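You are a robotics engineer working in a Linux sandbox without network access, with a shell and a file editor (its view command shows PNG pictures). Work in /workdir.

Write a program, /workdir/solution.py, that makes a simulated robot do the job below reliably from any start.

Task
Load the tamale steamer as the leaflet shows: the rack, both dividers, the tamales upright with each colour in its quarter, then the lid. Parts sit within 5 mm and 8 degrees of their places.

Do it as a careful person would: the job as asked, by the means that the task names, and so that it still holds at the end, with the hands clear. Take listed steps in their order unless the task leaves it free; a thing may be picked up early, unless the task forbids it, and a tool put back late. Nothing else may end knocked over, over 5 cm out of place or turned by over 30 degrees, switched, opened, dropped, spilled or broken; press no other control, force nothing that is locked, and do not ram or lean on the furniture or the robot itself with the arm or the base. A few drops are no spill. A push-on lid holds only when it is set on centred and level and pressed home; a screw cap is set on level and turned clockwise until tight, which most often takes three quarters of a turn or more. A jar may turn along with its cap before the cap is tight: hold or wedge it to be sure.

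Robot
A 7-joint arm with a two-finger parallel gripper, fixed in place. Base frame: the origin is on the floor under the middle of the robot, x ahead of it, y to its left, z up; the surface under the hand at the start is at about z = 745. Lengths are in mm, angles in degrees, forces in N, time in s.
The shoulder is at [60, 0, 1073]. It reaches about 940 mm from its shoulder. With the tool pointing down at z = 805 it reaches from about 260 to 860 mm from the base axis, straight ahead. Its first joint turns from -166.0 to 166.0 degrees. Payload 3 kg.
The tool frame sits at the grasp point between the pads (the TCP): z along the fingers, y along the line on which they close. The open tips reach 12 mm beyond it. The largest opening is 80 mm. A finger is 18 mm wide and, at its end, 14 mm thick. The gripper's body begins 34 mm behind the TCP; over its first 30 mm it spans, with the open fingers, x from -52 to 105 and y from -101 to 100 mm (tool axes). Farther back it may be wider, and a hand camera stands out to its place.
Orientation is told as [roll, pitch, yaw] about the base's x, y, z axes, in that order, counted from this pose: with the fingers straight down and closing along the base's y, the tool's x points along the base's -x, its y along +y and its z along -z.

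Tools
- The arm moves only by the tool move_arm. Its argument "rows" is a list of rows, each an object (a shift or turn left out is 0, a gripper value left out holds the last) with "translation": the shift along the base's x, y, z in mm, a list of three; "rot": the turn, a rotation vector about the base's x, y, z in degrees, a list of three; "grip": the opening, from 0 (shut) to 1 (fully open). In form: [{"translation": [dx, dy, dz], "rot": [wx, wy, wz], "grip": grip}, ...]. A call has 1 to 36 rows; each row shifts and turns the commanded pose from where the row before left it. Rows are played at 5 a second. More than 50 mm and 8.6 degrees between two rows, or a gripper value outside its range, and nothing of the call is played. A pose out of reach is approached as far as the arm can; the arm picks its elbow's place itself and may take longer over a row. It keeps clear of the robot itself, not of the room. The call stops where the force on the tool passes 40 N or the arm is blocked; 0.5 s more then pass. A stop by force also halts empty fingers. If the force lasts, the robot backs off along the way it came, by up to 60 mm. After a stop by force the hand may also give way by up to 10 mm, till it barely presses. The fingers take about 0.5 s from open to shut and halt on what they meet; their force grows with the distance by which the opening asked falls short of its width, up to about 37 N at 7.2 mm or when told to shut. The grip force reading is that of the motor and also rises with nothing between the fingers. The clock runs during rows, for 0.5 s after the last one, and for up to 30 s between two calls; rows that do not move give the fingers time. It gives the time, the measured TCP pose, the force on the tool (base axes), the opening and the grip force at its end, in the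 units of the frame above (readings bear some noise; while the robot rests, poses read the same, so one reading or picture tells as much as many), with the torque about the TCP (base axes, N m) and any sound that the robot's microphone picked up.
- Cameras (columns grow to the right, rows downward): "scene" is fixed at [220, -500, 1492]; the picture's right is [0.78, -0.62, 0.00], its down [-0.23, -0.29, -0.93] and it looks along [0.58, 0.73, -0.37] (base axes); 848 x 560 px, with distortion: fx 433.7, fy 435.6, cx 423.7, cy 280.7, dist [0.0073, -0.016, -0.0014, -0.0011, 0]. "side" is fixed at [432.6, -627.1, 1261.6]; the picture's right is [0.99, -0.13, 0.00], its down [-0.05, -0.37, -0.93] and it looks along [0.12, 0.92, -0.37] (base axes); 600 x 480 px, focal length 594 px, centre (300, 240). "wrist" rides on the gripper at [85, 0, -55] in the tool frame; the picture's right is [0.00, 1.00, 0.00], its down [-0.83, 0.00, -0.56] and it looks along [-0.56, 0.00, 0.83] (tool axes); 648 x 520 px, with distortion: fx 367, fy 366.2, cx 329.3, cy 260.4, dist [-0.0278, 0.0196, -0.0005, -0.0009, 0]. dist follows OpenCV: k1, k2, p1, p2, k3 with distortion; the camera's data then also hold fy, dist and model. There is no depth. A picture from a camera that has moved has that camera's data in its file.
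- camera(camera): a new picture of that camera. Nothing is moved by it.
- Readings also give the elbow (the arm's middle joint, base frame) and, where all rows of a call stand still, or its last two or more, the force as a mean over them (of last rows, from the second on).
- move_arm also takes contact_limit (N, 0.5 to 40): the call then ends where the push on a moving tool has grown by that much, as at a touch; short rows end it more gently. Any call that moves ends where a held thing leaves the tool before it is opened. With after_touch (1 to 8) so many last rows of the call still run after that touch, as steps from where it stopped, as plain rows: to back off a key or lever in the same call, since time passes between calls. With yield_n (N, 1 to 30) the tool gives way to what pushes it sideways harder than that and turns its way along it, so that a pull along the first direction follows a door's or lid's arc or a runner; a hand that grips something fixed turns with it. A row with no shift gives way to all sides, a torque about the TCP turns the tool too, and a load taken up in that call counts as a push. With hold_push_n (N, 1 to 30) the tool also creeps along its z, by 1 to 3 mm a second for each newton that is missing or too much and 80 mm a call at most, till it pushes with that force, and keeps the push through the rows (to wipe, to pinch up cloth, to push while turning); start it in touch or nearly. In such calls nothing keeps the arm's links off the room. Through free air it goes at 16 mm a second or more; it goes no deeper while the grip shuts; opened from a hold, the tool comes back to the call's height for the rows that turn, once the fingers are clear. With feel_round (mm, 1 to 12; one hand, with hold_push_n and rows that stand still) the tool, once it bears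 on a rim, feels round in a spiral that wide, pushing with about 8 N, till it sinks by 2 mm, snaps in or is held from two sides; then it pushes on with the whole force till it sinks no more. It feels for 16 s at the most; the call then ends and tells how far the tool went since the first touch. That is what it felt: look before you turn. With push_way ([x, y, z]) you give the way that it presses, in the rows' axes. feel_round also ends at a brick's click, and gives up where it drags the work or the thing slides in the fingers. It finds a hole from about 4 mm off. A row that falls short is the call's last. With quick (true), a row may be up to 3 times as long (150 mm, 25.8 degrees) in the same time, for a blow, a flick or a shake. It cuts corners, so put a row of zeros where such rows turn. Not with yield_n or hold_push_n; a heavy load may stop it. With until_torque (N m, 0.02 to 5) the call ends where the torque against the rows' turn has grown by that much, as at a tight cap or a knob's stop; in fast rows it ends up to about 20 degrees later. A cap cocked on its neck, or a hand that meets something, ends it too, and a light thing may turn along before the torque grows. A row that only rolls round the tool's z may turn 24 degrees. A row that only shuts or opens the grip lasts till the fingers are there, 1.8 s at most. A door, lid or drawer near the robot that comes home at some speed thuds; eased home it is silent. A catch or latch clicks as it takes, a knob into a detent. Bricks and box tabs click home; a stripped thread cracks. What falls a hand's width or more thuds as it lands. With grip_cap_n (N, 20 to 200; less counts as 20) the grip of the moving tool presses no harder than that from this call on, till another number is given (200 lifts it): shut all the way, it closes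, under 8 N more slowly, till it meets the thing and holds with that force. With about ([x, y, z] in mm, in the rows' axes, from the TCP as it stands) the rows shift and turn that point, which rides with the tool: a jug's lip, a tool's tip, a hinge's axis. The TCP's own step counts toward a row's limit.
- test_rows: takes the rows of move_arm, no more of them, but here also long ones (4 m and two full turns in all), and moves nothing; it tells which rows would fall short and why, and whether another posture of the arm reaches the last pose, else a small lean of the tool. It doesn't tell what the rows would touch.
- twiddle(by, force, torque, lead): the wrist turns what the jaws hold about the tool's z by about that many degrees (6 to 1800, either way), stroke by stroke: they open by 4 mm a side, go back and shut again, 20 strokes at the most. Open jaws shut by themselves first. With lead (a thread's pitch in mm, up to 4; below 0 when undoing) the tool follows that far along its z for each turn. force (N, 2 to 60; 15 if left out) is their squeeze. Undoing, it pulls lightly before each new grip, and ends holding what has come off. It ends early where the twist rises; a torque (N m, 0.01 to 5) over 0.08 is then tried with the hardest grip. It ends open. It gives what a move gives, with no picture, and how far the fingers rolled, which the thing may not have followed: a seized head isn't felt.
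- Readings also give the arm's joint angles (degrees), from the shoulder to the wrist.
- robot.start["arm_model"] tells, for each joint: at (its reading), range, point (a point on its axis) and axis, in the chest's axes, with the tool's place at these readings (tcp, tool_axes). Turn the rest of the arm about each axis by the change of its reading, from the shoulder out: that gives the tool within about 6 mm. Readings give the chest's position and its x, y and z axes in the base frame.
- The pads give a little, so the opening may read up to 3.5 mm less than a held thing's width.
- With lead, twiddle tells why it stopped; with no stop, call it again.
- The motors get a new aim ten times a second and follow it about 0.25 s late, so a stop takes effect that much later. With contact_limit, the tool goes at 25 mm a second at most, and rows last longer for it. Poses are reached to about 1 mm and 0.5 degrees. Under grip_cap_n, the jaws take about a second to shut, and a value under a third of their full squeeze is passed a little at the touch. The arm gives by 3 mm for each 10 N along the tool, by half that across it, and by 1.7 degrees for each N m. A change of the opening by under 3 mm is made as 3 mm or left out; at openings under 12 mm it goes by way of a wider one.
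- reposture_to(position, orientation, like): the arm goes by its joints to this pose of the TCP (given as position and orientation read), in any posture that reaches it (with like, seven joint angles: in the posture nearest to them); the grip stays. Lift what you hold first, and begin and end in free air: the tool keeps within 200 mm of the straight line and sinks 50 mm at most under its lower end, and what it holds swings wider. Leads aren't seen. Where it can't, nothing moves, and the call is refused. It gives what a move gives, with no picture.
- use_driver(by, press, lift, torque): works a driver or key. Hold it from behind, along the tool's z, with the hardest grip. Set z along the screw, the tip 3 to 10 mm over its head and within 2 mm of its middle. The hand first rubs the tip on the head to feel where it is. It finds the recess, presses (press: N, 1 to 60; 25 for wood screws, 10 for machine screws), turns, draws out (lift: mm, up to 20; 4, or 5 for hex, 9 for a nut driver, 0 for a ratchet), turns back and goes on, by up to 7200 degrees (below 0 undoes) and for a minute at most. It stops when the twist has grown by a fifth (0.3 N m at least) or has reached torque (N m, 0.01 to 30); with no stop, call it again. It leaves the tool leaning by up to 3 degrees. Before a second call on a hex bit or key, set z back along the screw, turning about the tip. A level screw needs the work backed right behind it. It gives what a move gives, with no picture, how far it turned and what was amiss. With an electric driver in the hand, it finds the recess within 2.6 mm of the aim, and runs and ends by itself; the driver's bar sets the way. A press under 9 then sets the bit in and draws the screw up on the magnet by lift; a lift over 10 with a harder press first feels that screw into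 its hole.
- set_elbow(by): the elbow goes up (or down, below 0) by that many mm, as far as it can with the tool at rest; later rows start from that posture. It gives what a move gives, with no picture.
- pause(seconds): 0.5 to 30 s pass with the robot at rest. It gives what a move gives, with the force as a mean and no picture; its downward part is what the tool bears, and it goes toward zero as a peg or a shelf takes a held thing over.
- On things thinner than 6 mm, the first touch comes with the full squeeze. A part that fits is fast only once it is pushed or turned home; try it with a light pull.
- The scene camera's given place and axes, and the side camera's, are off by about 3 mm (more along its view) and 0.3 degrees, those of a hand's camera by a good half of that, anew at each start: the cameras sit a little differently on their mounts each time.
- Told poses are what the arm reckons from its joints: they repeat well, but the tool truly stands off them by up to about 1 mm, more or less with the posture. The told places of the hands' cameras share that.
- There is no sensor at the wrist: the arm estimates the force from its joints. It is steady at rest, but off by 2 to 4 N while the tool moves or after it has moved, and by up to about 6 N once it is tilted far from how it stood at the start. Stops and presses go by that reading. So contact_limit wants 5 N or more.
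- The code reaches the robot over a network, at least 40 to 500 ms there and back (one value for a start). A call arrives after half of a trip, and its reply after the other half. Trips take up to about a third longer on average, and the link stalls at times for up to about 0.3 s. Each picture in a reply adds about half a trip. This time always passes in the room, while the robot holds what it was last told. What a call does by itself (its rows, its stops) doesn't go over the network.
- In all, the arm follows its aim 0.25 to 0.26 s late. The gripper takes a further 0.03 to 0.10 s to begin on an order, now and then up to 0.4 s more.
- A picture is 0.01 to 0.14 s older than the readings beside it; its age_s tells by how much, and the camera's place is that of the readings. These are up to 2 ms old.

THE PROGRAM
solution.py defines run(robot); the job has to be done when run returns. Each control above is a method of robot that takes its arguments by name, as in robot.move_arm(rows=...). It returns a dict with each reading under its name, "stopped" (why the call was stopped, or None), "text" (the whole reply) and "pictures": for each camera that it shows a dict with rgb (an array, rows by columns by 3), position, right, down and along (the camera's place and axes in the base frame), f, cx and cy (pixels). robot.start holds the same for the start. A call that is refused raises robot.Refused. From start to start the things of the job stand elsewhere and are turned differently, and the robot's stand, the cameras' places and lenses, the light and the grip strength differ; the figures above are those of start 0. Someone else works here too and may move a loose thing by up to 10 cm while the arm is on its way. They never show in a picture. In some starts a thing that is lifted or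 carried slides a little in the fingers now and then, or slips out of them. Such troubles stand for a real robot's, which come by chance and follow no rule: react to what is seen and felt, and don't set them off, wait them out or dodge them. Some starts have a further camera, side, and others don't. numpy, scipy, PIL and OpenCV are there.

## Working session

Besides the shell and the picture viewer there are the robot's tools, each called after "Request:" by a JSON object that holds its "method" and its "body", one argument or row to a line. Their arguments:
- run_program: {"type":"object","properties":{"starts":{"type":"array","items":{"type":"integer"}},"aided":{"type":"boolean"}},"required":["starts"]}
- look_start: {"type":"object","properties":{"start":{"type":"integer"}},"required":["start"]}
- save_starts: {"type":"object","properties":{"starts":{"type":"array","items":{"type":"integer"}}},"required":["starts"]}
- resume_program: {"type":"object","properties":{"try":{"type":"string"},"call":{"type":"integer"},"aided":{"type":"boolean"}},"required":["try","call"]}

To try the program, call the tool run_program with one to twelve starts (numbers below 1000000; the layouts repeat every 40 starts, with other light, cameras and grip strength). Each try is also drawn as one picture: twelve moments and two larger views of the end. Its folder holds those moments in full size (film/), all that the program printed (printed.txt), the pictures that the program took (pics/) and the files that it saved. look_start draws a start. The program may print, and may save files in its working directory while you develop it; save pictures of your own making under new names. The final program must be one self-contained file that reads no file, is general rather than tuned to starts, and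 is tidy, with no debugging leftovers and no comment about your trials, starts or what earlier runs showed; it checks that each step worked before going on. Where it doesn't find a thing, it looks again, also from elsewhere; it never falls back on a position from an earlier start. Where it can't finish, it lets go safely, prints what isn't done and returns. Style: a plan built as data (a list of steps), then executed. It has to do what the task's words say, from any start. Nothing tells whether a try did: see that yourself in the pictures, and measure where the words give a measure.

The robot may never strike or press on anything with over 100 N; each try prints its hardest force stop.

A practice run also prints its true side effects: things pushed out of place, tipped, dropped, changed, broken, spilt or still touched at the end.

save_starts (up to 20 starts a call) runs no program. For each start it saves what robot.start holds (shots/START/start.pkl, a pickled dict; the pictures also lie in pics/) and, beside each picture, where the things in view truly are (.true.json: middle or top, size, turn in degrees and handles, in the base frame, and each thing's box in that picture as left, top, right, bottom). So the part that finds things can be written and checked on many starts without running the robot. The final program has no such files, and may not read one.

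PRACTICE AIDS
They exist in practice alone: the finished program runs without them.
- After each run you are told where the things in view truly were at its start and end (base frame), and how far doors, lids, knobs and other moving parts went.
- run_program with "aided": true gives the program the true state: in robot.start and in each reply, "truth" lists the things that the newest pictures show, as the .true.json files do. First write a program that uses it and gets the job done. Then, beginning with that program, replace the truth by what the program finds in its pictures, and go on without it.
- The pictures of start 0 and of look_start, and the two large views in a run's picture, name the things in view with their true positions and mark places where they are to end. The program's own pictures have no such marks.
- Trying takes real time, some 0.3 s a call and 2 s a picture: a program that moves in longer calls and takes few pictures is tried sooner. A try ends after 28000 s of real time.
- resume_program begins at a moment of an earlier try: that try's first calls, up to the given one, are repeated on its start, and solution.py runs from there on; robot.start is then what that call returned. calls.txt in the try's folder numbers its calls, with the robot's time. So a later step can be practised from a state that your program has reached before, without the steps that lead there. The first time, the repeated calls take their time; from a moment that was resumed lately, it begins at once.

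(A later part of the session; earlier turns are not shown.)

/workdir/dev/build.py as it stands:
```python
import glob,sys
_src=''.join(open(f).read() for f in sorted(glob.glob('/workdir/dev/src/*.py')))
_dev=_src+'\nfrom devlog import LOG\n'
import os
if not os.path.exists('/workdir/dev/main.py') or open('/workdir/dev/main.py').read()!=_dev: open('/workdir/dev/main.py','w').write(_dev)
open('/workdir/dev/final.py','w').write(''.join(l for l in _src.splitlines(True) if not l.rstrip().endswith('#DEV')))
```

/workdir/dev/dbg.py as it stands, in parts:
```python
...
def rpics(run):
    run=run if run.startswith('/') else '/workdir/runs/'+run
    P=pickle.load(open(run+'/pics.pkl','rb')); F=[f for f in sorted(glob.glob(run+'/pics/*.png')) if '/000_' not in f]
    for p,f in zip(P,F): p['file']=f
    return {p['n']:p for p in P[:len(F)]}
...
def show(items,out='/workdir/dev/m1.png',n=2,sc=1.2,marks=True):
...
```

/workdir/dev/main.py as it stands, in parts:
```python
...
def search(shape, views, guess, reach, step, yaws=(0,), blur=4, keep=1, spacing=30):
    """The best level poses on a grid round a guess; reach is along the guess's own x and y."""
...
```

Request:
{"method": "run_program", "body": {
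  "starts": [37,38,39,40,41,42,44,45,46,49,50,60],
  "aided": true
}}

```text
start 37: the program ran to its end; ended at 630 s after 302 calls; force stops 0; side effects: none; picture: runs/023_start37/film.png
truly, at the start (base frame, mm): small tamale pot middle [615.0, -140.0, 821.0], turned -90.0 degrees; steamer rack middle [538.0, 292.0, 786.0], turned -152.0 degrees; lower divider middle [690.0, 195.0, 799.0], turned -90.0 degrees; upper divider middle [740.0, 195.0, 799.0], turned -90.0 degrees; frozen green tamale middle [681.0, 3.0, 804.0], turned 121.0 degrees; frozen green tamale middle [648.0, -285.0, 804.0], turned -74.0 degrees; frozen red tamale middle [518.0, -9.0, 804.0], turned -75.0 degrees; frozen red tamale middle [618.0, 129.0, 804.0], turned 150.0 degrees; frozen pink tamale middle [476.0, -392.0, 804.0], turned -144.0 degrees; frozen pink tamale middle [583.0, 55.0, 804.0], turned -104.0 degrees; frozen yellow tamale middle [509.0, -325.0, 804.0], turned -58.0 degrees; frozen yellow tamale middle [746.0, -281.0, 804.0], turned -69.0 degrees; glass steamer lid middle [615.0, -465.0, 777.0], turned -90.0 degrees
truly, at the end (base frame, mm): small tamale pot middle [614.0, -140.0, 821.0], turned -90.0 degrees; steamer rack middle [613.0, -139.0, 794.0], turned 180.0 degrees; lower divider middle [614.0, -140.0, 827.0], turned -90.0 degrees; upper divider middle [614.0, -139.0, 827.0], turned 180.0 degrees; frozen green tamale middle [637.0, -197.0, 832.0], turned -170.0 degrees; frozen green tamale middle [669.0, -164.0, 832.0], turned -32.0 degrees; frozen red tamale middle [668.0, -116.0, 832.0], turned 12.0 degrees; frozen red tamale middle [638.0, -86.0, 832.0], turned -108.0 degrees; frozen pink tamale middle [560.0, -115.0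, 832.0], turned -132.0 degrees; frozen pink tamale middle [591.0, -85.0, 832.0], turned -126.0 degrees; frozen yellow tamale middle [559.0, -165.0, 832.0], turned -10.0 degrees; frozen yellow tamale middle [592.0, -196.0, 832.0], turned -144.0 degrees; glass steamer lid middle [614.0, -142.0, 905.0], turned -91.0 degrees; blue board middle [615.0, -140.0, 760.0], turned -90.0 degrees; steamer leaflet middle [909.0, -126.0, 878.0], turned -91.0 degrees
The steamer is loaded.

start 38: the program ran to its end; ended at 540 s after 300 calls; force stops 0; side effects: none; picture: runs/023_start38/film.png
truly, at the start (base frame, mm): small tamale pot middle [428.0, 300.0, 821.0], turned -45.0 degrees; steamer rack middle [111.0, 532.0, 790.0], turned -110.0 degrees; lower divider middle [244.0, 590.0, 799.0], turned -45.0 degrees; upper divider middle [279.0, 626.0, 799.0], turned -45.0 degrees; frozen green tamale middle [372.0, 654.0, 795.0], turned 62.0 degrees; frozen green tamale middle [479.0, 174.0, 804.0], turned -48.0 degrees; frozen red tamale middle [172.0, 284.0, 795.0], turned -152.0 degrees; frozen red tamale middle [354.0, 491.0, 804.0], turned -106.0 degrees; frozen pink tamale middle [555.0, 221.0, 804.0], turned -139.0 degrees; frozen pink tamale middle [286.0, 392.0, 804.0], turned -45.0 degrees; frozen yellow tamale middle [426.0, 114.0, 804.0], turned 122.0 degrees; frozen yellow tamale middle [648.0, 258.0, 804.0], turned 77.0 degrees; glass steamer lid middle [573.0, 3.0, 777.0], turned 139.0 degrees
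truly, at the end (base frame, mm): small tamale pot middle [428.0, 300.0, 821.0], turned -45.0 degrees; steamer rack middle [427.0, 301.0, 794.0], turned -135.0 degrees; lower divider middle [427.0, 301.0, 827.0], turned -45.0 degrees; upper divider middle [426.0, 301.0, 827.0], turned -135.0 degrees; frozen green tamale middle [484.0, 322.0, 832.0], turned 59.0 degrees; frozen green tamale middle [484.0, 279.0, 832.0], turned -39.0 degrees; frozen red tamale middle [451.0, 357.0, 832.0], turned -107.0 degrees; frozen red tamale middle [406.0, 357.0, 832.0], turned -32.0 degrees; frozen pink tamale middle [372.0, 279.0, 832.0], turned -100.0 degrees; frozen pink tamale middle [373.0, 324.0, 832.0], turned -48.0 degrees; frozen yellow tamale middle [406.0, 244.0, 832.0], turned 162.0 degrees; frozen yellow tamale middle [450.0, 245.0, 832.0], turned 161.0 degrees; glass steamer lid middle [428.0, 299.0, 905.0], turned 124.0 degrees; blue board middle [428.0, 300.0, 760.0], turned -45.0 degrees; steamer leaflet middle [705.0, 459.0, 878.0], turned -45.0 degrees
The steamer is loaded.

start 39: the program ran to its end; ended at 584 s after 300 calls; force stops 0; side effects: none; picture: runs/023_start39/film.png
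truly, at the start (base frame, mm): small tamale pot middle [557.0, -193.0, 821.0], turned 108.0 degrees; steamer rack middle [547.0, 153.0, 790.0], turned 168.0 degrees; lower divider middle [692.0, 136.0, 799.0], turned -89.0 degrees; upper divider middle [742.0, 136.0, 799.0], turned -89.0 degrees; frozen green tamale middle [682.0, -6.0, 804.0], turned 17.0 degrees; frozen green tamale middle [492.0, -462.0, 804.0], turned -73.0 degrees; frozen red tamale middle [446.0, 6.0, 795.0], turned 76.0 degrees; frozen red tamale middle [744.0, 10.0, 804.0], turned -86.0 degrees; frozen pink tamale middle [658.0, -365.0, 804.0], turned -89.0 degrees; frozen pink tamale middle [583.0, -36.0, 804.0], turned -89.0 degrees; frozen yellow tamale middle [478.0, -387.0, 804.0], turned 90.0 degrees; frozen yellow tamale middle [730.0, -364.0, 804.0], turned -89.0 degrees; glass steamer lid middle [663.0, -522.0, 777.0], turned 82.0 degrees; blue board middle [620.0, -200.0, 760.0], turned -89.0 degrees
truly, at the end (base frame, mm): small tamale pot middle [557.0, -193.0, 821.0], turned 108.0 degrees; steamer rack middle [556.0, -192.0, 794.0], turned -162.0 degrees; lower divider middle [556.0, -192.0, 827.0], turned -72.0 degrees; upper divider middle [555.0, -192.0, 827.0], turned -162.0 degrees; frozen green tamale middle [598.0, -238.0, 832.0], turned -1.0 degrees; frozen green tamale middle [617.0, -198.0, 832.0], turned -43.0 degrees; frozen red tamale middle [602.0, -153.0, 832.0], turned 154.0 degrees; frozen red tamale middle [562.0, -132.0, 832.0], turned -149.0 degrees; frozen pink tamale middle [498.0, -188.0, 832.0], turned -65.0 degrees; frozen pink tamale middle [519.0, -148.0, 832.0], turned -47.0 degrees; frozen yellow tamale middle [514.0, -230.0, 832.0], turned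 163.0 degrees; frozen yellow tamale middle [551.0, -253.0, 832.0], turned -152.0 degrees; glass steamer lid middle [557.0, -194.0, 905.0], turned 70.0 degrees; blue board middle [620.0, -200.0, 760.0], turned -89.0 degrees; steamer leaflet middle [941.0, -96.0, 878.0], turned -76.0 degrees
The steamer is loaded.

start 40: the program ran to its end; ended at 732 s after 332 calls; force stops 0; side effects: none; picture: runs/023_start40/film.png
truly, at the start (base frame, mm): small tamale pot middle [578.0, 298.0, 821.0], turned -46.0 degrees; steamer rack middle [224.0, 553.0, 786.0], turned -149.0 degrees; lower divider middle [397.0, 590.0, 799.0], turned -46.0 degrees; upper divider middle [433.0, 625.0, 799.0], turned -46.0 degrees; frozen green tamale middle [488.0, 441.0, 804.0], turned -46.0 degrees; frozen green tamale middle [704.0, 160.0, 804.0], turned 26.0 degrees; frozen red tamale middle [335.0, 271.0, 795.0], turned 122.0 degrees; frozen red tamale middle [538.0, 533.0, 804.0], turned -134.0 degrees; frozen pink tamale middle [794.0, 244.0, 804.0], turned -45.0 degrees; frozen pink tamale middle [437.0, 391.0, 804.0], turned -46.0 degrees; frozen yellow tamale middle [602.0, 79.0, 804.0], turned 53.0 degrees; frozen yellow tamale middle [844.0, 217.0, 804.0], turned -42.0 degrees; glass steamer lid middle [806.0, 66.0, 777.0], turned -46.0 degrees
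truly, at the end (base frame, mm): small tamale pot middle [578.0, 298.0, 821.0], turned -46.0 degrees; steamer rack middle [579.0, 298.0, 794.0], turned -136.0 degrees; lower divider middle [580.0, 298.0, 827.0], turned -46.0 degrees; upper divider middle [580.0, 298.0, 827.0], turned -136.0 degrees; frozen green tamale middle [635.0, 274.0, 832.0], turned -43.0 degrees; frozen green tamale middle [635.0, 320.0, 832.0], turned 64.0 degrees; frozen red tamale middle [602.0, 355.0, 832.0], turned 172.0 degrees; frozen red tamale middle [556.0, 356.0, 832.0], turned -39.0 degrees; frozen pink tamale middle [524.0, 278.0, 832.0], turned -18.0 degrees; frozen pink tamale middle [522.0, 321.0, 832.0], turned -52.0 degrees; frozen yellow tamale middle [557.0, 243.0, 832.0], turned 99.0 degrees; frozen yellow tamale middle [599.0, 242.0, 832.0], turned -97.0 degrees; glass steamer lid middle [579.0, 297.0, 905.0], turned -31.0 degrees; blue board middle [578.0, 298.0, 760.0], turned -46.0 degrees; steamer leaflet middle [740.0, 615.0, 878.0], turned -60.0 degrees
The steamer is loaded.

start 41: the program ran to its end; ended at 603 s after 314 calls; force stops 0; side effects: none; picture: runs/023_start41/film.png
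truly, at the start (base frame, mm): small tamale pot middle [402.0, 375.0, 821.0], turned -42.0 degrees; steamer rack middle [49.0, 598.0, 786.0], turned -170.0 degrees; lower divider middle [209.0, 626.0, 799.0], turned -45.0 degrees; upper divider middle [244.0, 661.0, 799.0], turned -45.0 degrees; frozen green tamale middle [345.0, 668.0, 795.0], turned -134.0 degrees; frozen green tamale middle [498.0, 243.0, 804.0], turned -121.0 degrees; frozen red tamale middle [122.0, 339.0, 795.0], turned -64.0 degrees; frozen red tamale middle [313.0, 491.0, 804.0], turned 167.0 degrees; frozen pink tamale middle [424.0, 124.0, 804.0], turned 94.0 degrees; frozen pink tamale middle [207.0, 477.0, 804.0], turned -8.0 degrees; frozen yellow tamale middle [476.0, 71.0, 804.0], turned 29.0 degrees; frozen yellow tamale middle [591.0, 320.0, 804.0], turned 132.0 degrees; glass steamer lid middle [658.0, 167.0, 777.0], turned 133.0 degrees
truly, at the end (base frame, mm): small tamale pot middle [402.0, 375.0, 821.0], turned -42.0 degrees; steamer rack middle [400.0, 375.0, 794.0], turned -132.0 degrees; lower divider middle [401.0, 376.0, 827.0], turned -42.0 degrees; upper divider middle [401.0, 374.0, 827.0], turned -132.0 degrees; frozen green tamale middle [456.0, 401.0, 832.0], turned -131.0 degrees; frozen green tamale middle [460.0, 358.0, 832.0], turned -48.0 degrees; frozen red tamale middle [422.0, 433.0, 832.0], turned -13.0 degrees; frozen red tamale middle [378.0, 429.0, 832.0], turned -161.0 degrees; frozen pink tamale middle [347.0, 395.0, 832.0], turned 45.0 degrees; frozen pink tamale middle [349.0, 352.0, 832.0], turned -7.0 degrees; frozen yellow tamale middle [383.0, 319.0, 832.0], turned 65.0 degrees; frozen yellow tamale middle [428.0, 322.0, 832.0], turned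 -122.0 degrees; glass steamer lid middle [402.0, 375.0, 905.0], turned 121.0 degrees; blue board middle [393.0, 336.0, 760.0], turned -45.0 degrees; steamer leaflet middle [633.0, 567.0, 878.0], turned -46.0 degrees
The steamer is loaded.

start 42: the program ran to its end; ended at 303 s after 161 calls; force stops 0; side effects: none; picture: runs/023_start42/film.png
truly, at the start (base frame, mm): small tamale pot middle [499.0, 442.0, 821.0], turned -45.0 degrees; steamer rack middle [188.0, 592.0, 790.0], turned 66.0 degrees; lower divider middle [315.0, 732.0, 799.0], turned -45.0 degrees; upper divider middle [350.0, 767.0, 799.0], turned -45.0 degrees; frozen green tamale middle [407.0, 584.0, 804.0], turned -45.0 degrees; frozen green tamale middle [682.0, 418.0, 804.0], turned -167.0 degrees; frozen red tamale middle [249.0, 438.0, 795.0], turned 30.0 degrees; frozen red tamale middle [453.0, 796.0, 795.0], turned 106.0 degrees; frozen pink tamale middle [641.0, 351.0, 804.0], turned -45.0 degrees; frozen pink tamale middle [356.0, 533.0, 804.0], turned -45.0 degrees; frozen yellow tamale middle [539.0, 249.0, 804.0], turned -45.0 degrees; frozen yellow tamale middle [728.0, 372.0, 804.0], turned -138.0 degrees; glass steamer lid middle [663.0, 168.0, 777.0], turned -147.0 degrees; blue board middle [499.0, 442.0, 760.0], turned -45.0 degrees
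truly, at the end (base frame, mm): small tamale pot middle [499.0, 442.0, 821.0], turned -45.0 degrees; steamer rack middle [499.0, 444.0, 794.0], turned 45.0 degrees; lower divider middle [499.0, 443.0, 827.0], turned -45.0 degrees; upper divider middle [363.0, 758.0, 799.0], turned -45.0 degrees; frozen green tamale middle [407.0, 584.0, 804.0], turned -45.0 degrees; frozen green tamale middle [682.0, 418.0, 804.0], turned -167.0 degrees; frozen red tamale middle [249.0, 438.0, 795.0], turned 30.0 degrees; frozen red tamale middle [453.0, 796.0, 795.0], turned 106.0 degrees; frozen pink tamale middle [641.0, 351.0, 804.0], turned -45.0 degrees; frozen pink tamale middle [356.0, 533.0, 804.0], turned -45.0 degrees; frozen yellow tamale middle [539.0, 249.0, 804.0], turned -45.0 degrees; frozen yellow tamale middle [728.0, 372.0, 804.0], turned -138.0 degrees; glass steamer lid middle [663.0, 168.0, 777.0], turned -147.0 degrees; blue board middle [499.0, 442.0, 760.0], turned -45.0 degrees; steamer leaflet middle [771.0, 653.0, 878.0], turned -28.0 degrees
put the upper divider in: the upper divider slipped out of the fingers
put the upper divider in: something is in the way, 74 mm above the goal
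put the upper divider in: something is in the way, 74 mm above the goal
put the upper divider in: something is in the way, 72 mm above the goal
put the upper divider in: something is in the way, 73 mm above the goal
put the upper divider in: something is in the way, 69 mm above the goal
Not done: put the upper divider in; stand the first green tamale in; stand the second green tamale in; stand the first red tamale in; stand the second red tamale in; stand the first pink tamale in; stand the second pink tamale in; stand the first yellow tamale in; stand the second yellow tamale in; check all the tamales; put the lid on

start 44: the program ran to its end; ended at 188 s after 95 calls; force stops 0; side effects: none; picture: runs/023_start44/film.png
truly, at the start (base frame, mm): small tamale pot middle [605.0, 336.0, 821.0], turned -45.0 degrees; steamer rack middle [285.0, 539.0, 790.0], turned -78.0 degrees; lower divider middle [421.0, 626.0, 799.0], turned -45.0 degrees; upper divider middle [456.0, 661.0, 799.0], turned -45.0 degrees; frozen green tamale middle [598.0, 538.0, 804.0], turned 114.0 degrees; frozen green tamale middle [707.0, 168.0, 804.0], turned -164.0 degrees; frozen red tamale middle [398.0, 261.0, 795.0], turned -59.0 degrees; frozen red tamale middle [576.0, 700.0, 795.0], turned 48.0 degrees; frozen pink tamale middle [697.0, 54.0, 804.0], turned -9.0 degrees; frozen pink tamale middle [463.0, 427.0, 804.0], turned -45.0 degrees; frozen yellow tamale middle [644.0, 122.0, 804.0], turned 122.0 degrees; frozen yellow tamale middle [815.0, 317.0, 804.0], turned -145.0 degrees; glass steamer lid middle [834.0, 106.0, 777.0], turned -45.0 degrees
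truly, at the end (base frame, mm): small tamale pot middle [605.0, 336.0, 821.0], turned -45.0 degrees; steamer rack middle [604.0, 336.0, 794.0], turned -135.0 degrees; lower divider middle [440.0, 645.0, 808.0], turned -45.0 degrees; upper divider middle [459.0, 664.0, 799.0], turned -45.0 degrees; frozen green tamale middle [598.0, 538.0, 804.0], turned 114.0 degrees; frozen green tamale middle [707.0, 168.0, 804.0], turned -164.0 degrees; frozen red tamale middle [398.0, 261.0, 795.0], turned -59.0 degrees; frozen red tamale middle [576.0, 700.0, 795.0], turned 48.0 degrees; frozen pink tamale middle [697.0, 54.0, 804.0], turned -9.0 degrees; frozen pink tamale middle [463.0, 427.0, 804.0], turned -45.0 degrees; frozen yellow tamale middle [644.0, 122.0, 804.0], turned 122.0 degrees; frozen yellow tamale middle [815.0, 317.0, 804.0], turned -145.0 degrees; glass steamer lid middle [834.0, 106.0, 777.0], turned -45.0 degrees; blue board middle [605.0, 336.0, 760.0], turned -45.0 degrees
put the lower divider in: the lower divider slipped out of the fingers
put the lower divider in: the lower divider cannot be reached
put the lower divider in: the lower divider cannot be reached
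put the lower divider in: the lower divider cannot be reached
put the lower divider in: the lower divider cannot be reached
put the lower divider in: the lower divider cannot be reached
Not done: put the lower divider in; put the upper divider in; stand the first green tamale in; stand the second green tamale in; stand the first red tamale in; stand the second red tamale in; stand the first pink tamale in; stand the second pink tamale in; stand the first yellow tamale in; stand the second yellow tamale in; check all the tamales; put the lid on

start 45: the program ran to its end; ended at 558 s after 302 calls; force stops 0; side effects: none; picture: runs/023_start45/film.png
truly, at the start (base frame, mm): small tamale pot middle [499.0, 371.0, 821.0], turned -45.0 degrees; steamer rack middle [161.0, 530.0, 786.0], turned 55.0 degrees; lower divider middle [315.0, 661.0, 799.0], turned -45.0 degrees; upper divider middle [350.0, 697.0, 799.0], turned -45.0 degrees; frozen green tamale middle [385.0, 523.0, 804.0], turned 104.0 degrees; frozen green tamale middle [607.0, 206.0, 804.0], turned 151.0 degrees; frozen red tamale middle [262.0, 421.0, 804.0], turned 90.0 degrees; frozen red tamale middle [441.0, 596.0, 804.0], turned 78.0 degrees; frozen pink tamale middle [641.0, 280.0, 804.0], turned -45.0 degrees; frozen pink tamale middle [301.0, 619.0, 804.0], turned 126.0 degrees; frozen yellow tamale middle [498.0, 171.0, 804.0], turned 132.0 degrees; frozen yellow tamale middle [758.0, 301.0, 804.0], turned 162.0 degrees; glass steamer lid middle [728.0, 141.0, 777.0], turned -45.0 degrees
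truly, at the end (base frame, mm): small tamale pot middle [499.0, 371.0, 821.0], turned -45.0 degrees; steamer rack middle [499.0, 370.0, 794.0], turned 45.0 degrees; lower divider middle [500.0, 370.0, 827.0], turned -45.0 degrees; upper divider middle [500.0, 371.0, 827.0], turned -135.0 degrees; frozen green tamale middle [555.0, 393.0, 832.0], turned 71.0 degrees; frozen green tamale middle [555.0, 349.0, 832.0], turned -140.0 degrees; frozen red tamale middle [520.0, 428.0, 832.0], turned 129.0 degrees; frozen red tamale middle [476.0, 427.0, 832.0], turned 165.0 degrees; frozen pink tamale middle [442.0, 393.0, 832.0], turned 26.0 degrees; frozen pink tamale middle [444.0, 349.0, 832.0], turned 119.0 degrees; frozen yellow tamale middle [476.0, 316.0, 832.0], turned 171.0 degrees; frozen yellow tamale middle [520.0, 315.0, 832.0], turned -114.0 degrees; glass steamer lid middle [500.0, 370.0, 905.0], turned -30.0 degrees; blue board middle [499.0, 371.0, 760.0], turned -45.0 degrees; steamer leaflet middle [640.0, 683.0, 878.0], turned -43.0 degrees
The steamer is loaded.

start 46: the program ran to its end; ended at 695 s after 324 calls; force stops 0; side effects: none; picture: runs/023_start46/film.png
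truly, at the start (base frame, mm): small tamale pot middle [534.0, 336.0, 821.0], turned -45.0 degrees; steamer rack middle [230.0, 554.0, 790.0], turned 168.0 degrees; lower divider middle [350.0, 626.0, 799.0], turned -45.0 degrees; upper divider middle [386.0, 661.0, 799.0], turned -45.0 degrees; frozen green tamale middle [443.0, 478.0, 804.0], turned -45.0 degrees; frozen green tamale middle [720.0, 322.0, 804.0], turned 127.0 degrees; frozen red tamale middle [286.0, 323.0, 795.0], turned 15.0 degrees; frozen red tamale middle [503.0, 694.0, 795.0], turned -3.0 degrees; frozen pink tamale middle [660.0, 270.0, 804.0], turned 34.0 degrees; frozen pink tamale middle [406.0, 410.0, 804.0], turned 162.0 degrees; frozen yellow tamale middle [547.0, 136.0, 804.0], turned 124.0 degrees; frozen yellow tamale middle [636.0, 42.0, 804.0], turned -67.0 degrees; glass steamer lid middle [764.0, 106.0, 777.0], turned -45.0 degrees
truly, at the end (base frame, mm): small tamale pot middle [534.0, 336.0, 821.0], turned -45.0 degrees; steamer rack middle [533.0, 337.0, 794.0], turned 135.0 degrees; lower divider middle [533.0, 336.0, 827.0], turned -45.0 degrees; upper divider middle [532.0, 336.0, 827.0], turned -135.0 degrees; frozen green tamale middle [590.0, 313.0, 832.0], turned -66.0 degrees; frozen green tamale middle [590.0, 358.0, 832.0], turned 139.0 degrees; frozen red tamale middle [557.0, 392.0, 832.0], turned 75.0 degrees; frozen red tamale middle [513.0, 393.0, 832.0], turned 104.0 degrees; frozen pink tamale middle [479.0, 314.0, 832.0], turned 76.0 degrees; frozen pink tamale middle [478.0, 359.0, 832.0], turned -153.0 degrees; frozen yellow tamale middle [512.0, 281.0, 832.0], turned 163.0 degrees; frozen yellow tamale middle [557.0, 282.0, 832.0], turned 32.0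 degrees; glass steamer lid middle [535.0, 335.0, 905.0], turned -30.0 degrees; blue board middle [534.0, 336.0, 760.0], turned -45.0 degrees; steamer leaflet middle [793.0, 565.0, 878.0], turned -45.0 degrees
The steamer is loaded.

start 49: the program ran to its end; ended at 646 s after 327 calls; force stops 0; side effects: none; picture: runs/023_start49/film.png
truly, at the start (base frame, mm): small tamale pot middle [342.0, -569.0, 821.0], turned 47.0 degrees; steamer rack middle [513.0, -226.0, 790.0], turned 82.0 degrees; lower divider middle [626.0, -350.0, 799.0], turned -135.0 degrees; upper divider middle [661.0, -385.0, 799.0], turned -135.0 degrees; frozen green tamale middle [478.0, -443.0, 804.0], turned -135.0 degrees; frozen green tamale middle [77.0, -610.0, 804.0], turned -140.0 degrees; frozen red tamale middle [221.0, -368.0, 795.0], turned 87.0 degrees; frozen red tamale middle [663.0, -534.0, 795.0], turned -95.0 degrees; frozen pink tamale middle [215.0, -658.0, 804.0], turned 75.0 degrees; frozen pink tamale middle [407.0, -415.0, 804.0], turned -172.0 degrees; frozen yellow tamale middle [180.0, -486.0, 804.0], turned -155.0 degrees; frozen yellow tamale middle [296.0, -727.0, 804.0], turned -135.0 degrees; glass steamer lid middle [106.0, -764.0, 777.0], turned -135.0 degrees; blue board middle [336.0, -534.0, 760.0], turned -135.0 degrees
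truly, at the end (base frame, mm): small tamale pot middle [342.0, -569.0, 821.0], turned 47.0 degrees; steamer rack middle [341.0, -571.0, 794.0], turned 47.0 degrees; lower divider middle [341.0, -571.0, 827.0], turned -133.0 degrees; upper divider middle [342.0, -572.0, 827.0], turned 137.0 degrees; frozen green tamale middle [322.0, -626.0, 832.0], turned -82.0 degrees; frozen green tamale middle [367.0, -624.0, 832.0], turned -162.0 degrees; frozen red tamale middle [399.0, -589.0, 832.0], turned 99.0 degrees; frozen red tamale middle [399.0, -546.0, 832.0], turned -32.0 degrees; frozen pink tamale middle [318.0, -512.0, 832.0], turned 20.0 degrees; frozen pink tamale middle [363.0, -513.0, 832.0], turned -149.0 degrees; frozen yellow tamale middle [284.0, -549.0, 832.0], turned -172.0 degrees; frozen yellow tamale middle [287.0, -592.0, 832.0], turned -136.0 degrees; glass steamer lid middle [342.0, -569.0, 905.0], turned -132.0 degrees; blue board middle [336.0, -534.0, 760.0], turned -135.0 degrees; steamer leaflet middle [539.0, -844.0, 878.0], turned -127.0 degrees
The steamer is loaded.

start 50: the program ran to its end; ended at 217 s after 105 calls; force stops 0; side effects: none; picture: runs/023_start50/film.png
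truly, at the start (base frame, mm): small tamale pot middle [605.0, 407.0, 821.0], turned -45.0 degrees; steamer rack middle [281.0, 545.0, 786.0], turned -118.0 degrees; lower divider middle [421.0, 697.0, 799.0], turned -45.0 degrees; upper divider middle [456.0, 732.0, 799.0], turned -45.0 degrees; frozen green tamale middle [503.0, 574.0, 804.0], turned -3.0 degrees; frozen green tamale middle [624.0, 241.0, 804.0], turned 41.0 degrees; frozen red tamale middle [398.0, 347.0, 795.0], turned 129.0 degrees; frozen red tamale middle [439.0, 606.0, 804.0], turned -13.0 degrees; frozen pink tamale middle [747.0, 315.0, 804.0], turned -45.0 degrees; frozen pink tamale middle [449.0, 507.0, 804.0], turned 55.0 degrees; frozen yellow tamale middle [660.0, 192.0, 804.0], turned -65.0 degrees; frozen yellow tamale middle [910.0, 305.0, 804.0], turned 173.0 degrees; glass steamer lid middle [817.0, 137.0, 777.0], turned -129.0 degrees
truly, at the end (base frame, mm): small tamale pot middle [605.0, 407.0, 821.0], turned -45.0 degrees; steamer rack middle [606.0, 408.0, 794.0], turned -135.0 degrees; lower divider middle [606.0, 407.0, 827.0], turned -45.0 degrees; upper divider middle [427.0, 702.0, 777.0], turned -41.0 degrees; frozen green tamale middle [503.0, 574.0, 804.0], turned -3.0 degrees; frozen green tamale middle [624.0, 241.0, 804.0], turned 41.0 degrees; frozen red tamale middle [398.0, 347.0, 795.0], turned 129.0 degrees; frozen red tamale middle [439.0, 605.0, 804.0], turned -13.0 degrees; frozen pink tamale middle [747.0, 315.0, 804.0], turned -45.0 degrees; frozen pink tamale middle [449.0, 507.0, 804.0], turned 55.0 degrees; frozen yellow tamale middle [660.0, 192.0, 804.0], turned -65.0 degrees; frozen yellow tamale middle [910.0, 305.0, 804.0], turned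 173.0 degrees; glass steamer lid middle [817.0, 137.0, 777.0], turned -129.0 degrees; steamer leaflet middle [797.0, 645.0, 878.0], turned -37.0 degrees; blue board middle [605.0, 407.0, 760.0], turned -45.0 degrees
put the upper divider in: the upper divider cannot be reached
put the upper divider in: the upper divider cannot be brought to its place
put the upper divider in: there is no free viewpoint
put the upper divider in: there is no free viewpoint
put the upper divider in: there is no free viewpoint
put the upper divider in: there is no free viewpoint
Not done: put the upper divider in; stand the first green tamale in; stand the second green tamale in; stand the first red tamale in; stand the second red tamale in; stand the first pink tamale in; stand the second pink tamale in; stand the first yellow tamale in; stand the second yellow tamale in; check all the tamales; put the lid on

start 60: the program ran to its end; ended at 864 s after 408 calls; force stops 0; side effects: none; picture: runs/023_start60/film.png
truly, at the start (base frame, mm): small tamale pot middle [463.0, 281.0, 821.0], turned -61.0 degrees; steamer rack middle [131.0, 476.0, 786.0], turned -23.0 degrees; lower divider middle [313.0, 605.0, 799.0], turned -46.0 degrees; upper divider middle [349.0, 639.0, 799.0], turned -46.0 degrees; frozen green tamale middle [403.0, 455.0, 804.0], turned -46.0 degrees; frozen green tamale middle [580.0, 168.0, 804.0], turned -46.0 degrees; frozen red tamale middle [201.0, 302.0, 764.0], turned -45.0 degrees; frozen red tamale middle [328.0, 503.0, 804.0], turned 22.0 degrees; frozen pink tamale middle [706.0, 286.0, 804.0], turned 101.0 degrees; frozen pink tamale middle [351.0, 405.0, 804.0], turned -46.0 degrees; frozen yellow tamale middle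 [551.0, 112.0, 804.0], turned 11.0 degrees; frozen yellow tamale middle [826.0, 277.0, 763.0], turned -45.0 degrees; glass steamer lid middle [690.0, 30.0, 777.0], turned -127.0 degrees; blue board middle [491.0, 311.0, 760.0], turned -46.0 degrees
truly, at the end (base frame, mm): small tamale pot middle [463.0, 282.0, 821.0], turned -61.0 degrees; steamer rack middle [463.0, 284.0, 794.0], turned -61.0 degrees; lower divider middle [463.0, 284.0, 827.0], turned -61.0 degrees; upper divider middle [462.0, 284.0, 827.0], turned -152.0 degrees; frozen green tamale middle [524.0, 286.0, 832.0], turned -81.0 degrees; frozen green tamale middle [510.0, 245.0, 832.0], turned -17.0 degrees; frozen red tamale middle [459.0, 341.0, 832.0], turned -136.0 degrees; frozen red tamale middle [501.0, 330.0, 832.0], turned 56.0 degrees; frozen pink tamale middle [403.0, 276.0, 832.0], turned 90.0 degrees; frozen pink tamale middle [416.0, 319.0, 832.0], turned -53.0 degrees; frozen yellow tamale middle [427.0, 236.0, 832.0], turned 3.0 degrees; frozen yellow tamale middle [468.0, 223.0, 832.0], turned 97.0 degrees; glass steamer lid middle [463.0, 280.0, 905.0], turned -129.0 degrees; blue board middle [491.0, 311.0, 760.0], turned -46.0 degrees; steamer leaflet middle [711.0, 592.0, 878.0], turned -51.0 degrees
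stand the second yellow tamale in: the yellow tamale does not sit in its place
The steamer is loaded.
```

```bash
cd /workdir
for s in 42 50; do n=$(grep -n "upper divider in" runs/023_start$s/log.txt | head -1 | cut -d: -f1); tail -n +$n runs/023_start$s/log.txt | grep -v world | sed 's/ F \[[^]]*\]//' | cut -c1-190 | head -45; echo; done
```

```text
[67] == put the upper divider in
[68] grip upper divider load 0.00 14.95 [32.   0.  84.2] D712 bend65 roll2 tw72
[69]   mv [339.1 714.3 915.5] err [-0.6  0.6 -0.5] 0.14 gap 79.60 q [ 61  49  10  70  -1  60 -67] D670 bend60 roll3 tw71   
[70] hover upper divider [349.9 769.4 799. ] yaw -44.9 tilt 0.0 | true [-0.1  2.4  0. ] dyaw 0.1 tilt 0 moved [ 2.3 -0.1  0. ]
[71] grip upper divider load 0.00 15.08 [44.   0.  84.2] D709 bend64 roll2 tw73
[72]   mv [342.  713.4 915.6] err [-0.2 -0.1 -0.4] 0.24 gap 79.60 q [ 60  49  10  70  -1  60 -68] D671 bend60 roll3 tw71   
[73] hover upper divider [349.6 769.4 799. ] yaw -44.9 tilt 0.0 | true [-0.4  2.4  0. ] dyaw 0.1 tilt 0 moved [-0.3 -0.   0. ]
[74]   mv [341.9 713.4 915.7] err [-0.1  0.   0.1] 0.00 gap 22.40 q [ 60  49  10  70  -1  60 -68] D671 bend60 roll3 tw71 {'grip': 22.0}  
[75]   mv [381.2 738.3 916.7] err [ 0.4 -0.1  1. ] 0.30 gap 22.40 q [ 61  62  10  46  -2  70 -70] D709 bend70 roll2 tw73   
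[76]   mv [381.4 738.3 873.4] err [ 0.6 -0.1  0.3] 0.30 gap 22.40 q [ 61  64  10  47  -2  66 -70] D708 bend66 roll2 tw73   
[77]   mv [380.5 738.4 837.9] err [-0.3  0.  -0.2] 0.30 gap 22.40 q [ 61  68  10  47  -2  64 -70] D709 bend64 roll2 tw73 {'contact_limit': 7.0}  
[78]   mv [380.1 738.8 837.9] err [-0.4  0.4  0. ] 0.60 gap 1.90 q [ 61  68   9  46  -2  64 -70] D710 bend64 roll2 tw73 {'grip': 0}  
[79]   mv [380.7 738.6 867.7] err [ 0.6 -0.2 -0.2] 0.14 gap 0.00 q [ 61  65  10  47  -2  66 -69] D708 bend66 roll2 tw72  STOP stopped in row 7: the held thing left the tool; the commanded po
[79] SETBACK the upper divider slipped out of the fingers
[80]   mv [380.5 738.6 908. ] err [-0.2  0.   0.3] 0.10 gap 0.00 q [ 61  62  10  46  -2  70 -69] D710 bend70 roll2 tw72   
[82]   mv [ 339.6  746.5 1032.8] err [-0.1 -0.3 -0.1] 0.38 gap 0.00 q [  47   37   27   86  -27   31 -165] D622 bend28 roll0 tw181   
[83]   mv [ 339.1  746.7 1032.7] err [-0.5  0.2 -0.1] 0.20 gap 80.10 q [  47   37   27   86  -27   31 -164] D622 bend28 roll0 tw180 {'grip': 80.0}  
[84] relocated upper divider [351.3 772.5 799. ] yaw -45.1 tilt 0.0 | true [-1.7  5.5  0. ] dyaw -0.1 tilt 2
[86]   mv [ 487.8  493.9 1037.1] err [-11.8  18.7  -0.9] 11.62 gap 80.10 q [ 54  36   0  71 -16  95 -45] D668 bend80 roll9 tw46   
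[87]   mv [ 499.5  474.9 1038.5] err [-0.1 -0.3  0.5] 0.15 gap 80.10 q [ 57  37  -5  68 -16  99 -37] D673 bend76 roll10 tw36   
[88] pot [498.4 443.5 821.5] yaw -45.1 tilt 0.0 | true [-0.6  1.5  0.5] dyaw -0.1 tilt 0 moved [0.2 0.1 0. ] q 0.70
[89] grip upper divider load 0.00 16.16 [44.   0.  84.2] D712 bend65 roll2 tw73
[90]   mv [343.5 716.  916. ] err [ 0.1 -0.6  0. ] 0.14 gap 80.10 q [ 57  50  15  68  -5  60 -66] D674 bend60 roll3 tw71   
[91] hover upper divider [353.1 769.  799. ] yaw -44.8 tilt 2.6 | true [ 0.1  2.  -0. ] dyaw 0.2 tilt 2 moved [ 0.4 -5.   0. ]
[92] grip upper divider load 0.00 18.84 [60.   0.  87.3] D708 bend65 roll5 tw79
[93]   mv [355.9 710.5 914.4] err [ 0.4  0.1 -0.5] 0.25 gap 80.10 q [ 53  51  18  68   0  61 -70] D675 bend61 roll7 tw77   
[94] hover upper divider [352.5 769.4 799. ] yaw -44.8 tilt 2.7 | true [-0.5  2.4 -0. ] dyaw 0.2 tilt 2 moved [-0.6  0.4  0. ]
[95]   mv [355.9 710.5 914.6] err [0.  0.  0.2] 0.00 gap 22.10 q [ 53  51  18  68   0  61 -70] D675 bend61 roll7 tw77 {'grip': 22.0}  
[96]   mv [397.5 729.2 914.5] err [-0.1 -0.4 -0.1] 0.22 gap 22.10 q [ 54  63  17  45  -2  71 -72] D710 bend71 roll4 tw77   
[97]   mv [397.7 729.6 876.7] err [ 0.1 -0.   0.5] 0.31 gap 22.10 q [ 54  65  17  47  -2  67 -73] D708 bend67 roll5 tw78   
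[98]   mv [395.8 729.1 841.5] err [-0.6  0.6  0.3] 0.31 gap 22.10 q [ 54  68  17  48  -2  64 -73] D708 bend64 roll5 tw79 {'contact_limit': 7.0}  
[99]   mv [395.6 728.7 841.3] err [-0.2 -0.4 -0.2] 0.57 gap 1.70 q [ 54  68  17  46  -2  65 -73] D709 bend65 roll5 tw79 {'grip': 0}  
[100]   mv [397.2 729.7 871.6] err [0.6 0.  0.3] 0.28 gap 1.70 q [ 54  66  18  46  -2  67 -73] D709 bend67 roll5 tw78   
[102]   mv [455.9 401.4 998.9] err [-0.   0.2  0.6] 0.33 gap 1.70 q [ 45   2   0 132   0  32   0] D441 bend32 roll0 tw-0   
[103] held upper divider [498.3 444.  956.7] yaw -134.8 tilt 0.1 | true [4.3 4.  3.7] dyaw 0.2 tilt 4 slid [-0. -0. -0.] [ 0. -0.  0.]
[103] pot [498.8 443.5 821.5] yaw -45.1 tilt 0.0 | true [-0.2  1.5  0.5] dyaw -0.1 tilt 0 moved [ 0.4 -0.   0. ] q 0.66
[104]   mv [455.8 403.1 998.3] err [-0.8  0.3 -0.6] 0.42 gap 1.70 q [ 45   2   0 132   0  32   1] D442 bend32 roll0 tw-0   
[105]   mv [456.2 403.  974.5] err [-0.4  0.2 74.7] 0.33 gap 1.70 q [ 45   5   1 132   0  28   1] D437 bend29 roll0 tw-1 {'contact_limit': 7.0} STOP stopped in row 7: the force on the tool c
[106]   mv [456.3 403.  982.6] err [0.1 0.  0.1] 0.00 gap 1.70 q [ 45   4   1 132   0  30   1] D438 bend30 roll0 tw-1   
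[107]   mv [456.4 403.4 973.9] err [-0.2  0.6 74.1] 0.31 gap 1.70 q [ 45   5   1 132   0  28   1] D437 bend29 roll0 tw-1 {'contact_limit': 7.0} STOP stopped in row 4: the force on the tool c
[108]   mv [456.1 403.2 982.2] err [-0.3 -0.2  0.3] 0.14 gap 1.70 q [ 45   4   1 132   0  30   1] D438 bend30 roll0 tw-0   
[108] SETBACK something is in the way, 74 mm above the goal
[109]   mv [ 456.1  403.3 1022.4] err [0.  0.1 0.2] 0.10 gap 1.70 q [ 44   0   1 130   0  35   0] D448 bend35 roll0 tw-1   
[111]   mv [ 456.   397.9 1028.3] err [-0.  -0.5  0.1] 0.26 gap 1.70 q [ 44   3   1 123   0  49   0] D482 bend49 roll0 tw0   
[112] pot [497.4 442.7 821.5] yaw -45.4 tilt 0.0 | true [-1.6  0.7  0.5] dyaw -0.4 tilt 0 moved [-1.  -0.8  0. ] q 0.48

[80] == put the upper divider in
[80] SETBACK the upper divider cannot be reached
[81]   mv [ 580.3  390.5 1077.7] err [0.1 0.4 0.3] 0.00 gap 80.00 q [   3    7   34  122  -10   21 -173] D487 bend21 roll0 tw180   
[83]   mv [ 444.3  715.2 1032.4] err [ 0.2 -0.3 -0.6] 0.29 gap 80.00 q [  37   41   32   81  -33   34 -162] D636 bend30 roll0 tw180   
[84] relocated upper divider [455.1 734.9 799. ] yaw -45.0 tilt 0.0 | true [-0.9  2.9  0. ] dyaw 0.0 tilt 0
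[86]   mv [ 579.4  390.6 1038.2] err [0.1 0.1 0.1] 0.37 gap 80.00 q [   4   11   32  124  -15   16 -169] D477 bend16 roll1 tw181   
[87] pot [605.4 408.1 821.5] yaw -44.8 tilt 0.0 | true [0.4 1.1 0.5] dyaw 0.2 tilt 0 moved [ 0.1 -0.2  0. ] q 0.60
[88] grip upper divider load 0.00 28.62 [60.  0. 90.] D711 bend61 roll7 tw91
[89]   mv [457.5 665.1 910.7] err [0.7 0.4 0.2] 0.28 gap 80.00 q [ 39  51  25  72   0  54 -82] D666 bend55 roll10 tw92   
[90] hover upper divider [454.9 733.9 799. ] yaw -44.9 tilt 0.0 | true [-1.1  1.9  0. ] dyaw 0.1 tilt 0 moved [-0.2 -1.   0. ]
[91]   mv [457.5 665.  910.7] err [ 0.  -0.1  0. ] 0.10 gap 22.10 q [ 39  51  25  72   0  54 -82] D666 bend55 roll10 tw92 {'grip': 22.0}  
[92]   mv [495.8 690.3 910.8] err [-0.3  0.   0.1] 0.11 gap 22.10 q [ 43  63  23  49  -1  64 -82] D707 bend65 roll7 tw90   
[93]   mv [495.8 689.9 879.3] err [-0.3 -0.4  0.3] 0.20 gap 22.10 q [ 43  66  23  50  -2  61 -83] D706 bend62 roll7 tw91   
[94]   mv [497.7 691.  844.1] err [ 0.3 -0.6  0.1] 0.11 gap 22.10 q [ 44  70  23  46  -2  60 -84] D709 bend61 roll7 tw91 {'contact_limit': 7.0}  
[95]   mv [496.7 690.6 843.6] err [-1.  -0.4 -0.5] 0.83 gap 1.50 q [ 44  70  23  46  -2  61 -84] D710 bend62 roll7 tw91 {'grip': 0}  
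[96]   mv [496.1 690.3 874.1] err [0.5 0.8 0.5] 0.48 gap 1.30 q [ 43  67  23  48  -2  62 -83] D707 bend62 roll7 tw91   
[96] SETBACK the upper divider cannot be brought to its place
[97]   mv [496.5 690.2 914.4] err [ 0.4 -0.1  0.3] 0.00 gap 1.30 q [ 43  64  24  48  -1  65 -82] D708 bend66 roll7 tw90   
[97] SETBACK there is no free viewpoint
[98]   mv [496.7 690.6 954.4] err [0.2 0.4 0. ] 0.00 gap 1.30 q [ 43  62  24  45  -1  69 -82] D711 bend70 roll6 tw88   
[98] SETBACK there is no free viewpoint
[99]   mv [494.8 688.5 993.7] err [ 0.2  0.7 -0.7] 0.00 gap 1.30 q [ 43  60  24  43  -1  73 -81] D713 bend73 roll6 tw87   
[99] SETBACK there is no free viewpoint
[100]   mv [ 490.8  682.8 1033.5] err [ 0.6  0.4 -0.2] 0.00 gap 1.30 q [ 43  57  25  43  -1  76 -80] D713 bend76 roll6 tw86   
[100] SETBACK there is no free viewpoint
[101]   mv [ 485.2  674.6 1073.8] err [ 0.5 -0.1  0.3] 0.00 gap 1.30 q [ 42  53  25  43  -1  79 -79] D712 bend79 roll6 tw85   
[102]   mv [496.7 691.2 888.6] err [-0.7 -0.4 -0.4] 0.13 gap 1.30 q [ 43  66  24  48  -2  63 -83] D708 bend63 roll7 tw90   
[103]   mv [496.9 691.9 865.8] err [-0.5  0.3 25.8] 0.17 gap 1.30 q [ 43  68  24  47  -2  62 -83] D709 bend62 roll7 tw91 {'contact_limit': 7.0} STOP stopped in row 7: the force on the tool c
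[104]   mv [496.8 690.7 865.9] err [-0.1 -1.2  0.1] 0.49 gap 22.30 q [ 43  67  24  48  -3  61 -83] D707 bend61 roll7 tw91 {'grip': 22}  
[105]   mv [497.  690.9 910.5] err [ 0.2  0.2 -0.4] 0.10 gap 22.30 q [ 43  64  24  48  -2  64 -82] D708 bend65 roll7 tw90   
[105] end real 372.04 cpu 30.57
```

```bash
cd /workdir/dev; for f in ../runs/0{16,17,21,22,23}_*/log.txt; do grep -h "grip .* divider\|held .* divider" $f | awk -v f=$f '{print substr(f,9,11), $0}' ; done | python3 -c "
import sys,re
g=None
for l in sys.stdin:
    if ' grip ' in l: g=re.search(r'\[([^\]]*)\]( D|$)',l[20:])[1].split()
    else:
        m=re.search(r'true \[([^\]]*)\] dyaw (\S+) tilt (\d+)',l)
        if m and (abs(float(g[0]))>25 or int(m[3])>0): print(l[:12],l.split()[3],g[0],g[2],'true',m[1],'tilt',m[3])
" | head -70; grep -v "world" ../runs/023_start44/log.txt | sed 's/ F \[[^]]*\]//' | grep -A22 "lower divider in" | cut -c1-170;  python3 -c "
from dbg import *
P=rpics('023_start44'); print([(n,[f['tag'] for f in p.get('fits',[])]) for n,p in P.items()])
k=[n for n in P if n>50][0]
show([('023_start42',103),('023_start42',94),('023_start44',k),('023_start44',list(P)[-2])],marks=False)"
```

```text
[47] == put the lower divider in
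[48] grip lower divider load 0.00 1.47 [ 0.  0. 81.] D634 bend50 roll0 tw76
[49]   mv [409.2 573.9 918.9] err [-0.  -0.2 -0.1] 0.29 gap 79.90 q [ 48  32  12  98  -8  52 -72] D587 bend52 roll0 tw77   
[50] hover lower divider [420.1 624.6 799. ] yaw -44.9 tilt 0.0 | true [-0.9 -1.4  0. ] dyaw 0.1 tilt 0 moved [-2.4  0.9  0. ]
[51]   mv [409.3 573.8 919.1] err [ 0.1 -0.1  0.2] 0.00 gap 21.40 q [ 48  31  12  98  -8  52 -72] D587 bend52 roll0 tw77 {'grip': 22.0}  
[52]   mv [420.  624.2 918.8] err [-0.1 -0.4 -0.3] 0.50 gap 21.40 q [ 51  40  12  84  -9  57 -70] D633 bend57 roll0 tw75   
[53]   mv [420.  624.3 869.7] err [-0.1 -0.3 -0.3] 0.22 gap 21.40 q [ 51  44  12  84 -10  53 -70] D632 bend52 roll0 tw75   
[54]   mv [420.4 624.4 835.2] err [ 0.3 -0.2  0.2] 0.20 gap 21.40 q [ 53  47   9  83  -9  50 -70] D634 bend50 roll0 tw75 {'contact_limit': 7.0}  
[55]   mv [420.2 624.1 835.3] err [-0.2 -0.3  0.1] 0.41 gap 1.70 q [ 53  47   9  83  -9  50 -70] D634 bend50 roll0 tw75 {'grip': 0}  
[56]   mv [419.7 624.2 864.9] err [-0.5  0.1 -0.4] 0.14 gap 1.30 q [ 52  45  10  84  -9  53 -70] D633 bend52 roll0 tw75   
[58]   mv [419.6 624.3 924.9] err [-185.1  289.3  -67.1] 0.02 gap 0.00 q [ 52  40  11  83  -8  58 -71] D635 bend58 roll0 tw75  STOP stopped in row 5: the held thing left 
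[58] SETBACK the lower divider slipped out of the fingers
[59]   mv [420.  624.5 964.6] err [ 0.4  0.2 -0.3] 0.14 gap 0.00 q [ 51  37  12  81  -8  63 -71] D641 bend62 roll0 tw75   
[61]   mv [ 408.9  602.3 1032.5] err [ 0.1 -0.1 -0.2] 0.13 gap 0.00 q [  29   20   32  113  -24   20 -163] D521 bend18 roll0 tw180   
[62]   mv [ 409.6  602.  1033.1] err [ 0.7 -0.3  0.6] 0.00 gap 79.90 q [  31   19   30  114  -22   20 -165] D521 bend18 roll0 tw180 {'grip': 80.0}  
[63] relocated lower divider [445.6 641.3 786. ] yaw -45.1 tilt 44.6 | true [  5.6  -3.7 -22. ] dyaw -0.1 tilt 40
[65]   mv [ 578.2  317.2 1037.5] err [-0.8 -0.1 -0.4] 0.19 gap 79.90 q [   6    3   25  133   -3   14 -178] D436 bend14 roll0 tw181   
[66] pot [604.7 335.  821.5] yaw -45.0 tilt 0.0 | true [-0.3 -1.   0.5] dyaw -0.0 tilt 0 moved [0. 0. 0.] q 0.39
[66] SETBACK the lower divider cannot be reached
[67]   mv [ 577.9  317.5 1077.3] err [-0.3  0.3 -0.2] 0.10 gap 79.90 q [   6   -1   25  131    2   19 -181] D446 bend19 roll0 tw181   
[69]   mv [ 411.9  597.1 1032.5] err [-0.3 -0.1 -0.2] 0.13 gap 79.90 q [  28   19   32  114  -24   20 -163] D519 bend18 roll0 tw180   
[70] relocated lower divider [445.9 641.3 786. ] yaw -45.1 tilt 44.7 | true [  5.9  -3.7 -22. ] dyaw -0.1 tilt 40
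[72]   mv [ 578.9  317.  1037.2] err [-0.1 -0.4 -0.7] 0.17 gap 79.90 q [   3    3   28  133   -5   13 -177] D436 bend13 roll0 tw180   
[(3, []), (7, []), (11, []), (14, []), (17, []), (20, []), (23, []), (26, ['pot']), (29, ['hover']), (38, ['held']), (39, ['pot']), (47, ['pot', 'check']), (50, ['hover']), (63, []), (66, ['pot']), (70, []), (73, ['pot']), (77, []), (80, ['pot']), (84, []), (87, ['pot']), (91, []), (94, ['pot'])]Traceback (most recent call last):
  File "<string>", line 5, in <module>
    if ' grip ' in l: g=re.search(r'\[([^\]]*)\]( D|$)',l[20:])[1].split()
                        ~~~~~~~~~~~~~~~~~~~~~~~~~~~~~~~~~~~~~~~^^^
TypeError: 'NoneType' object is not subscriptable
```

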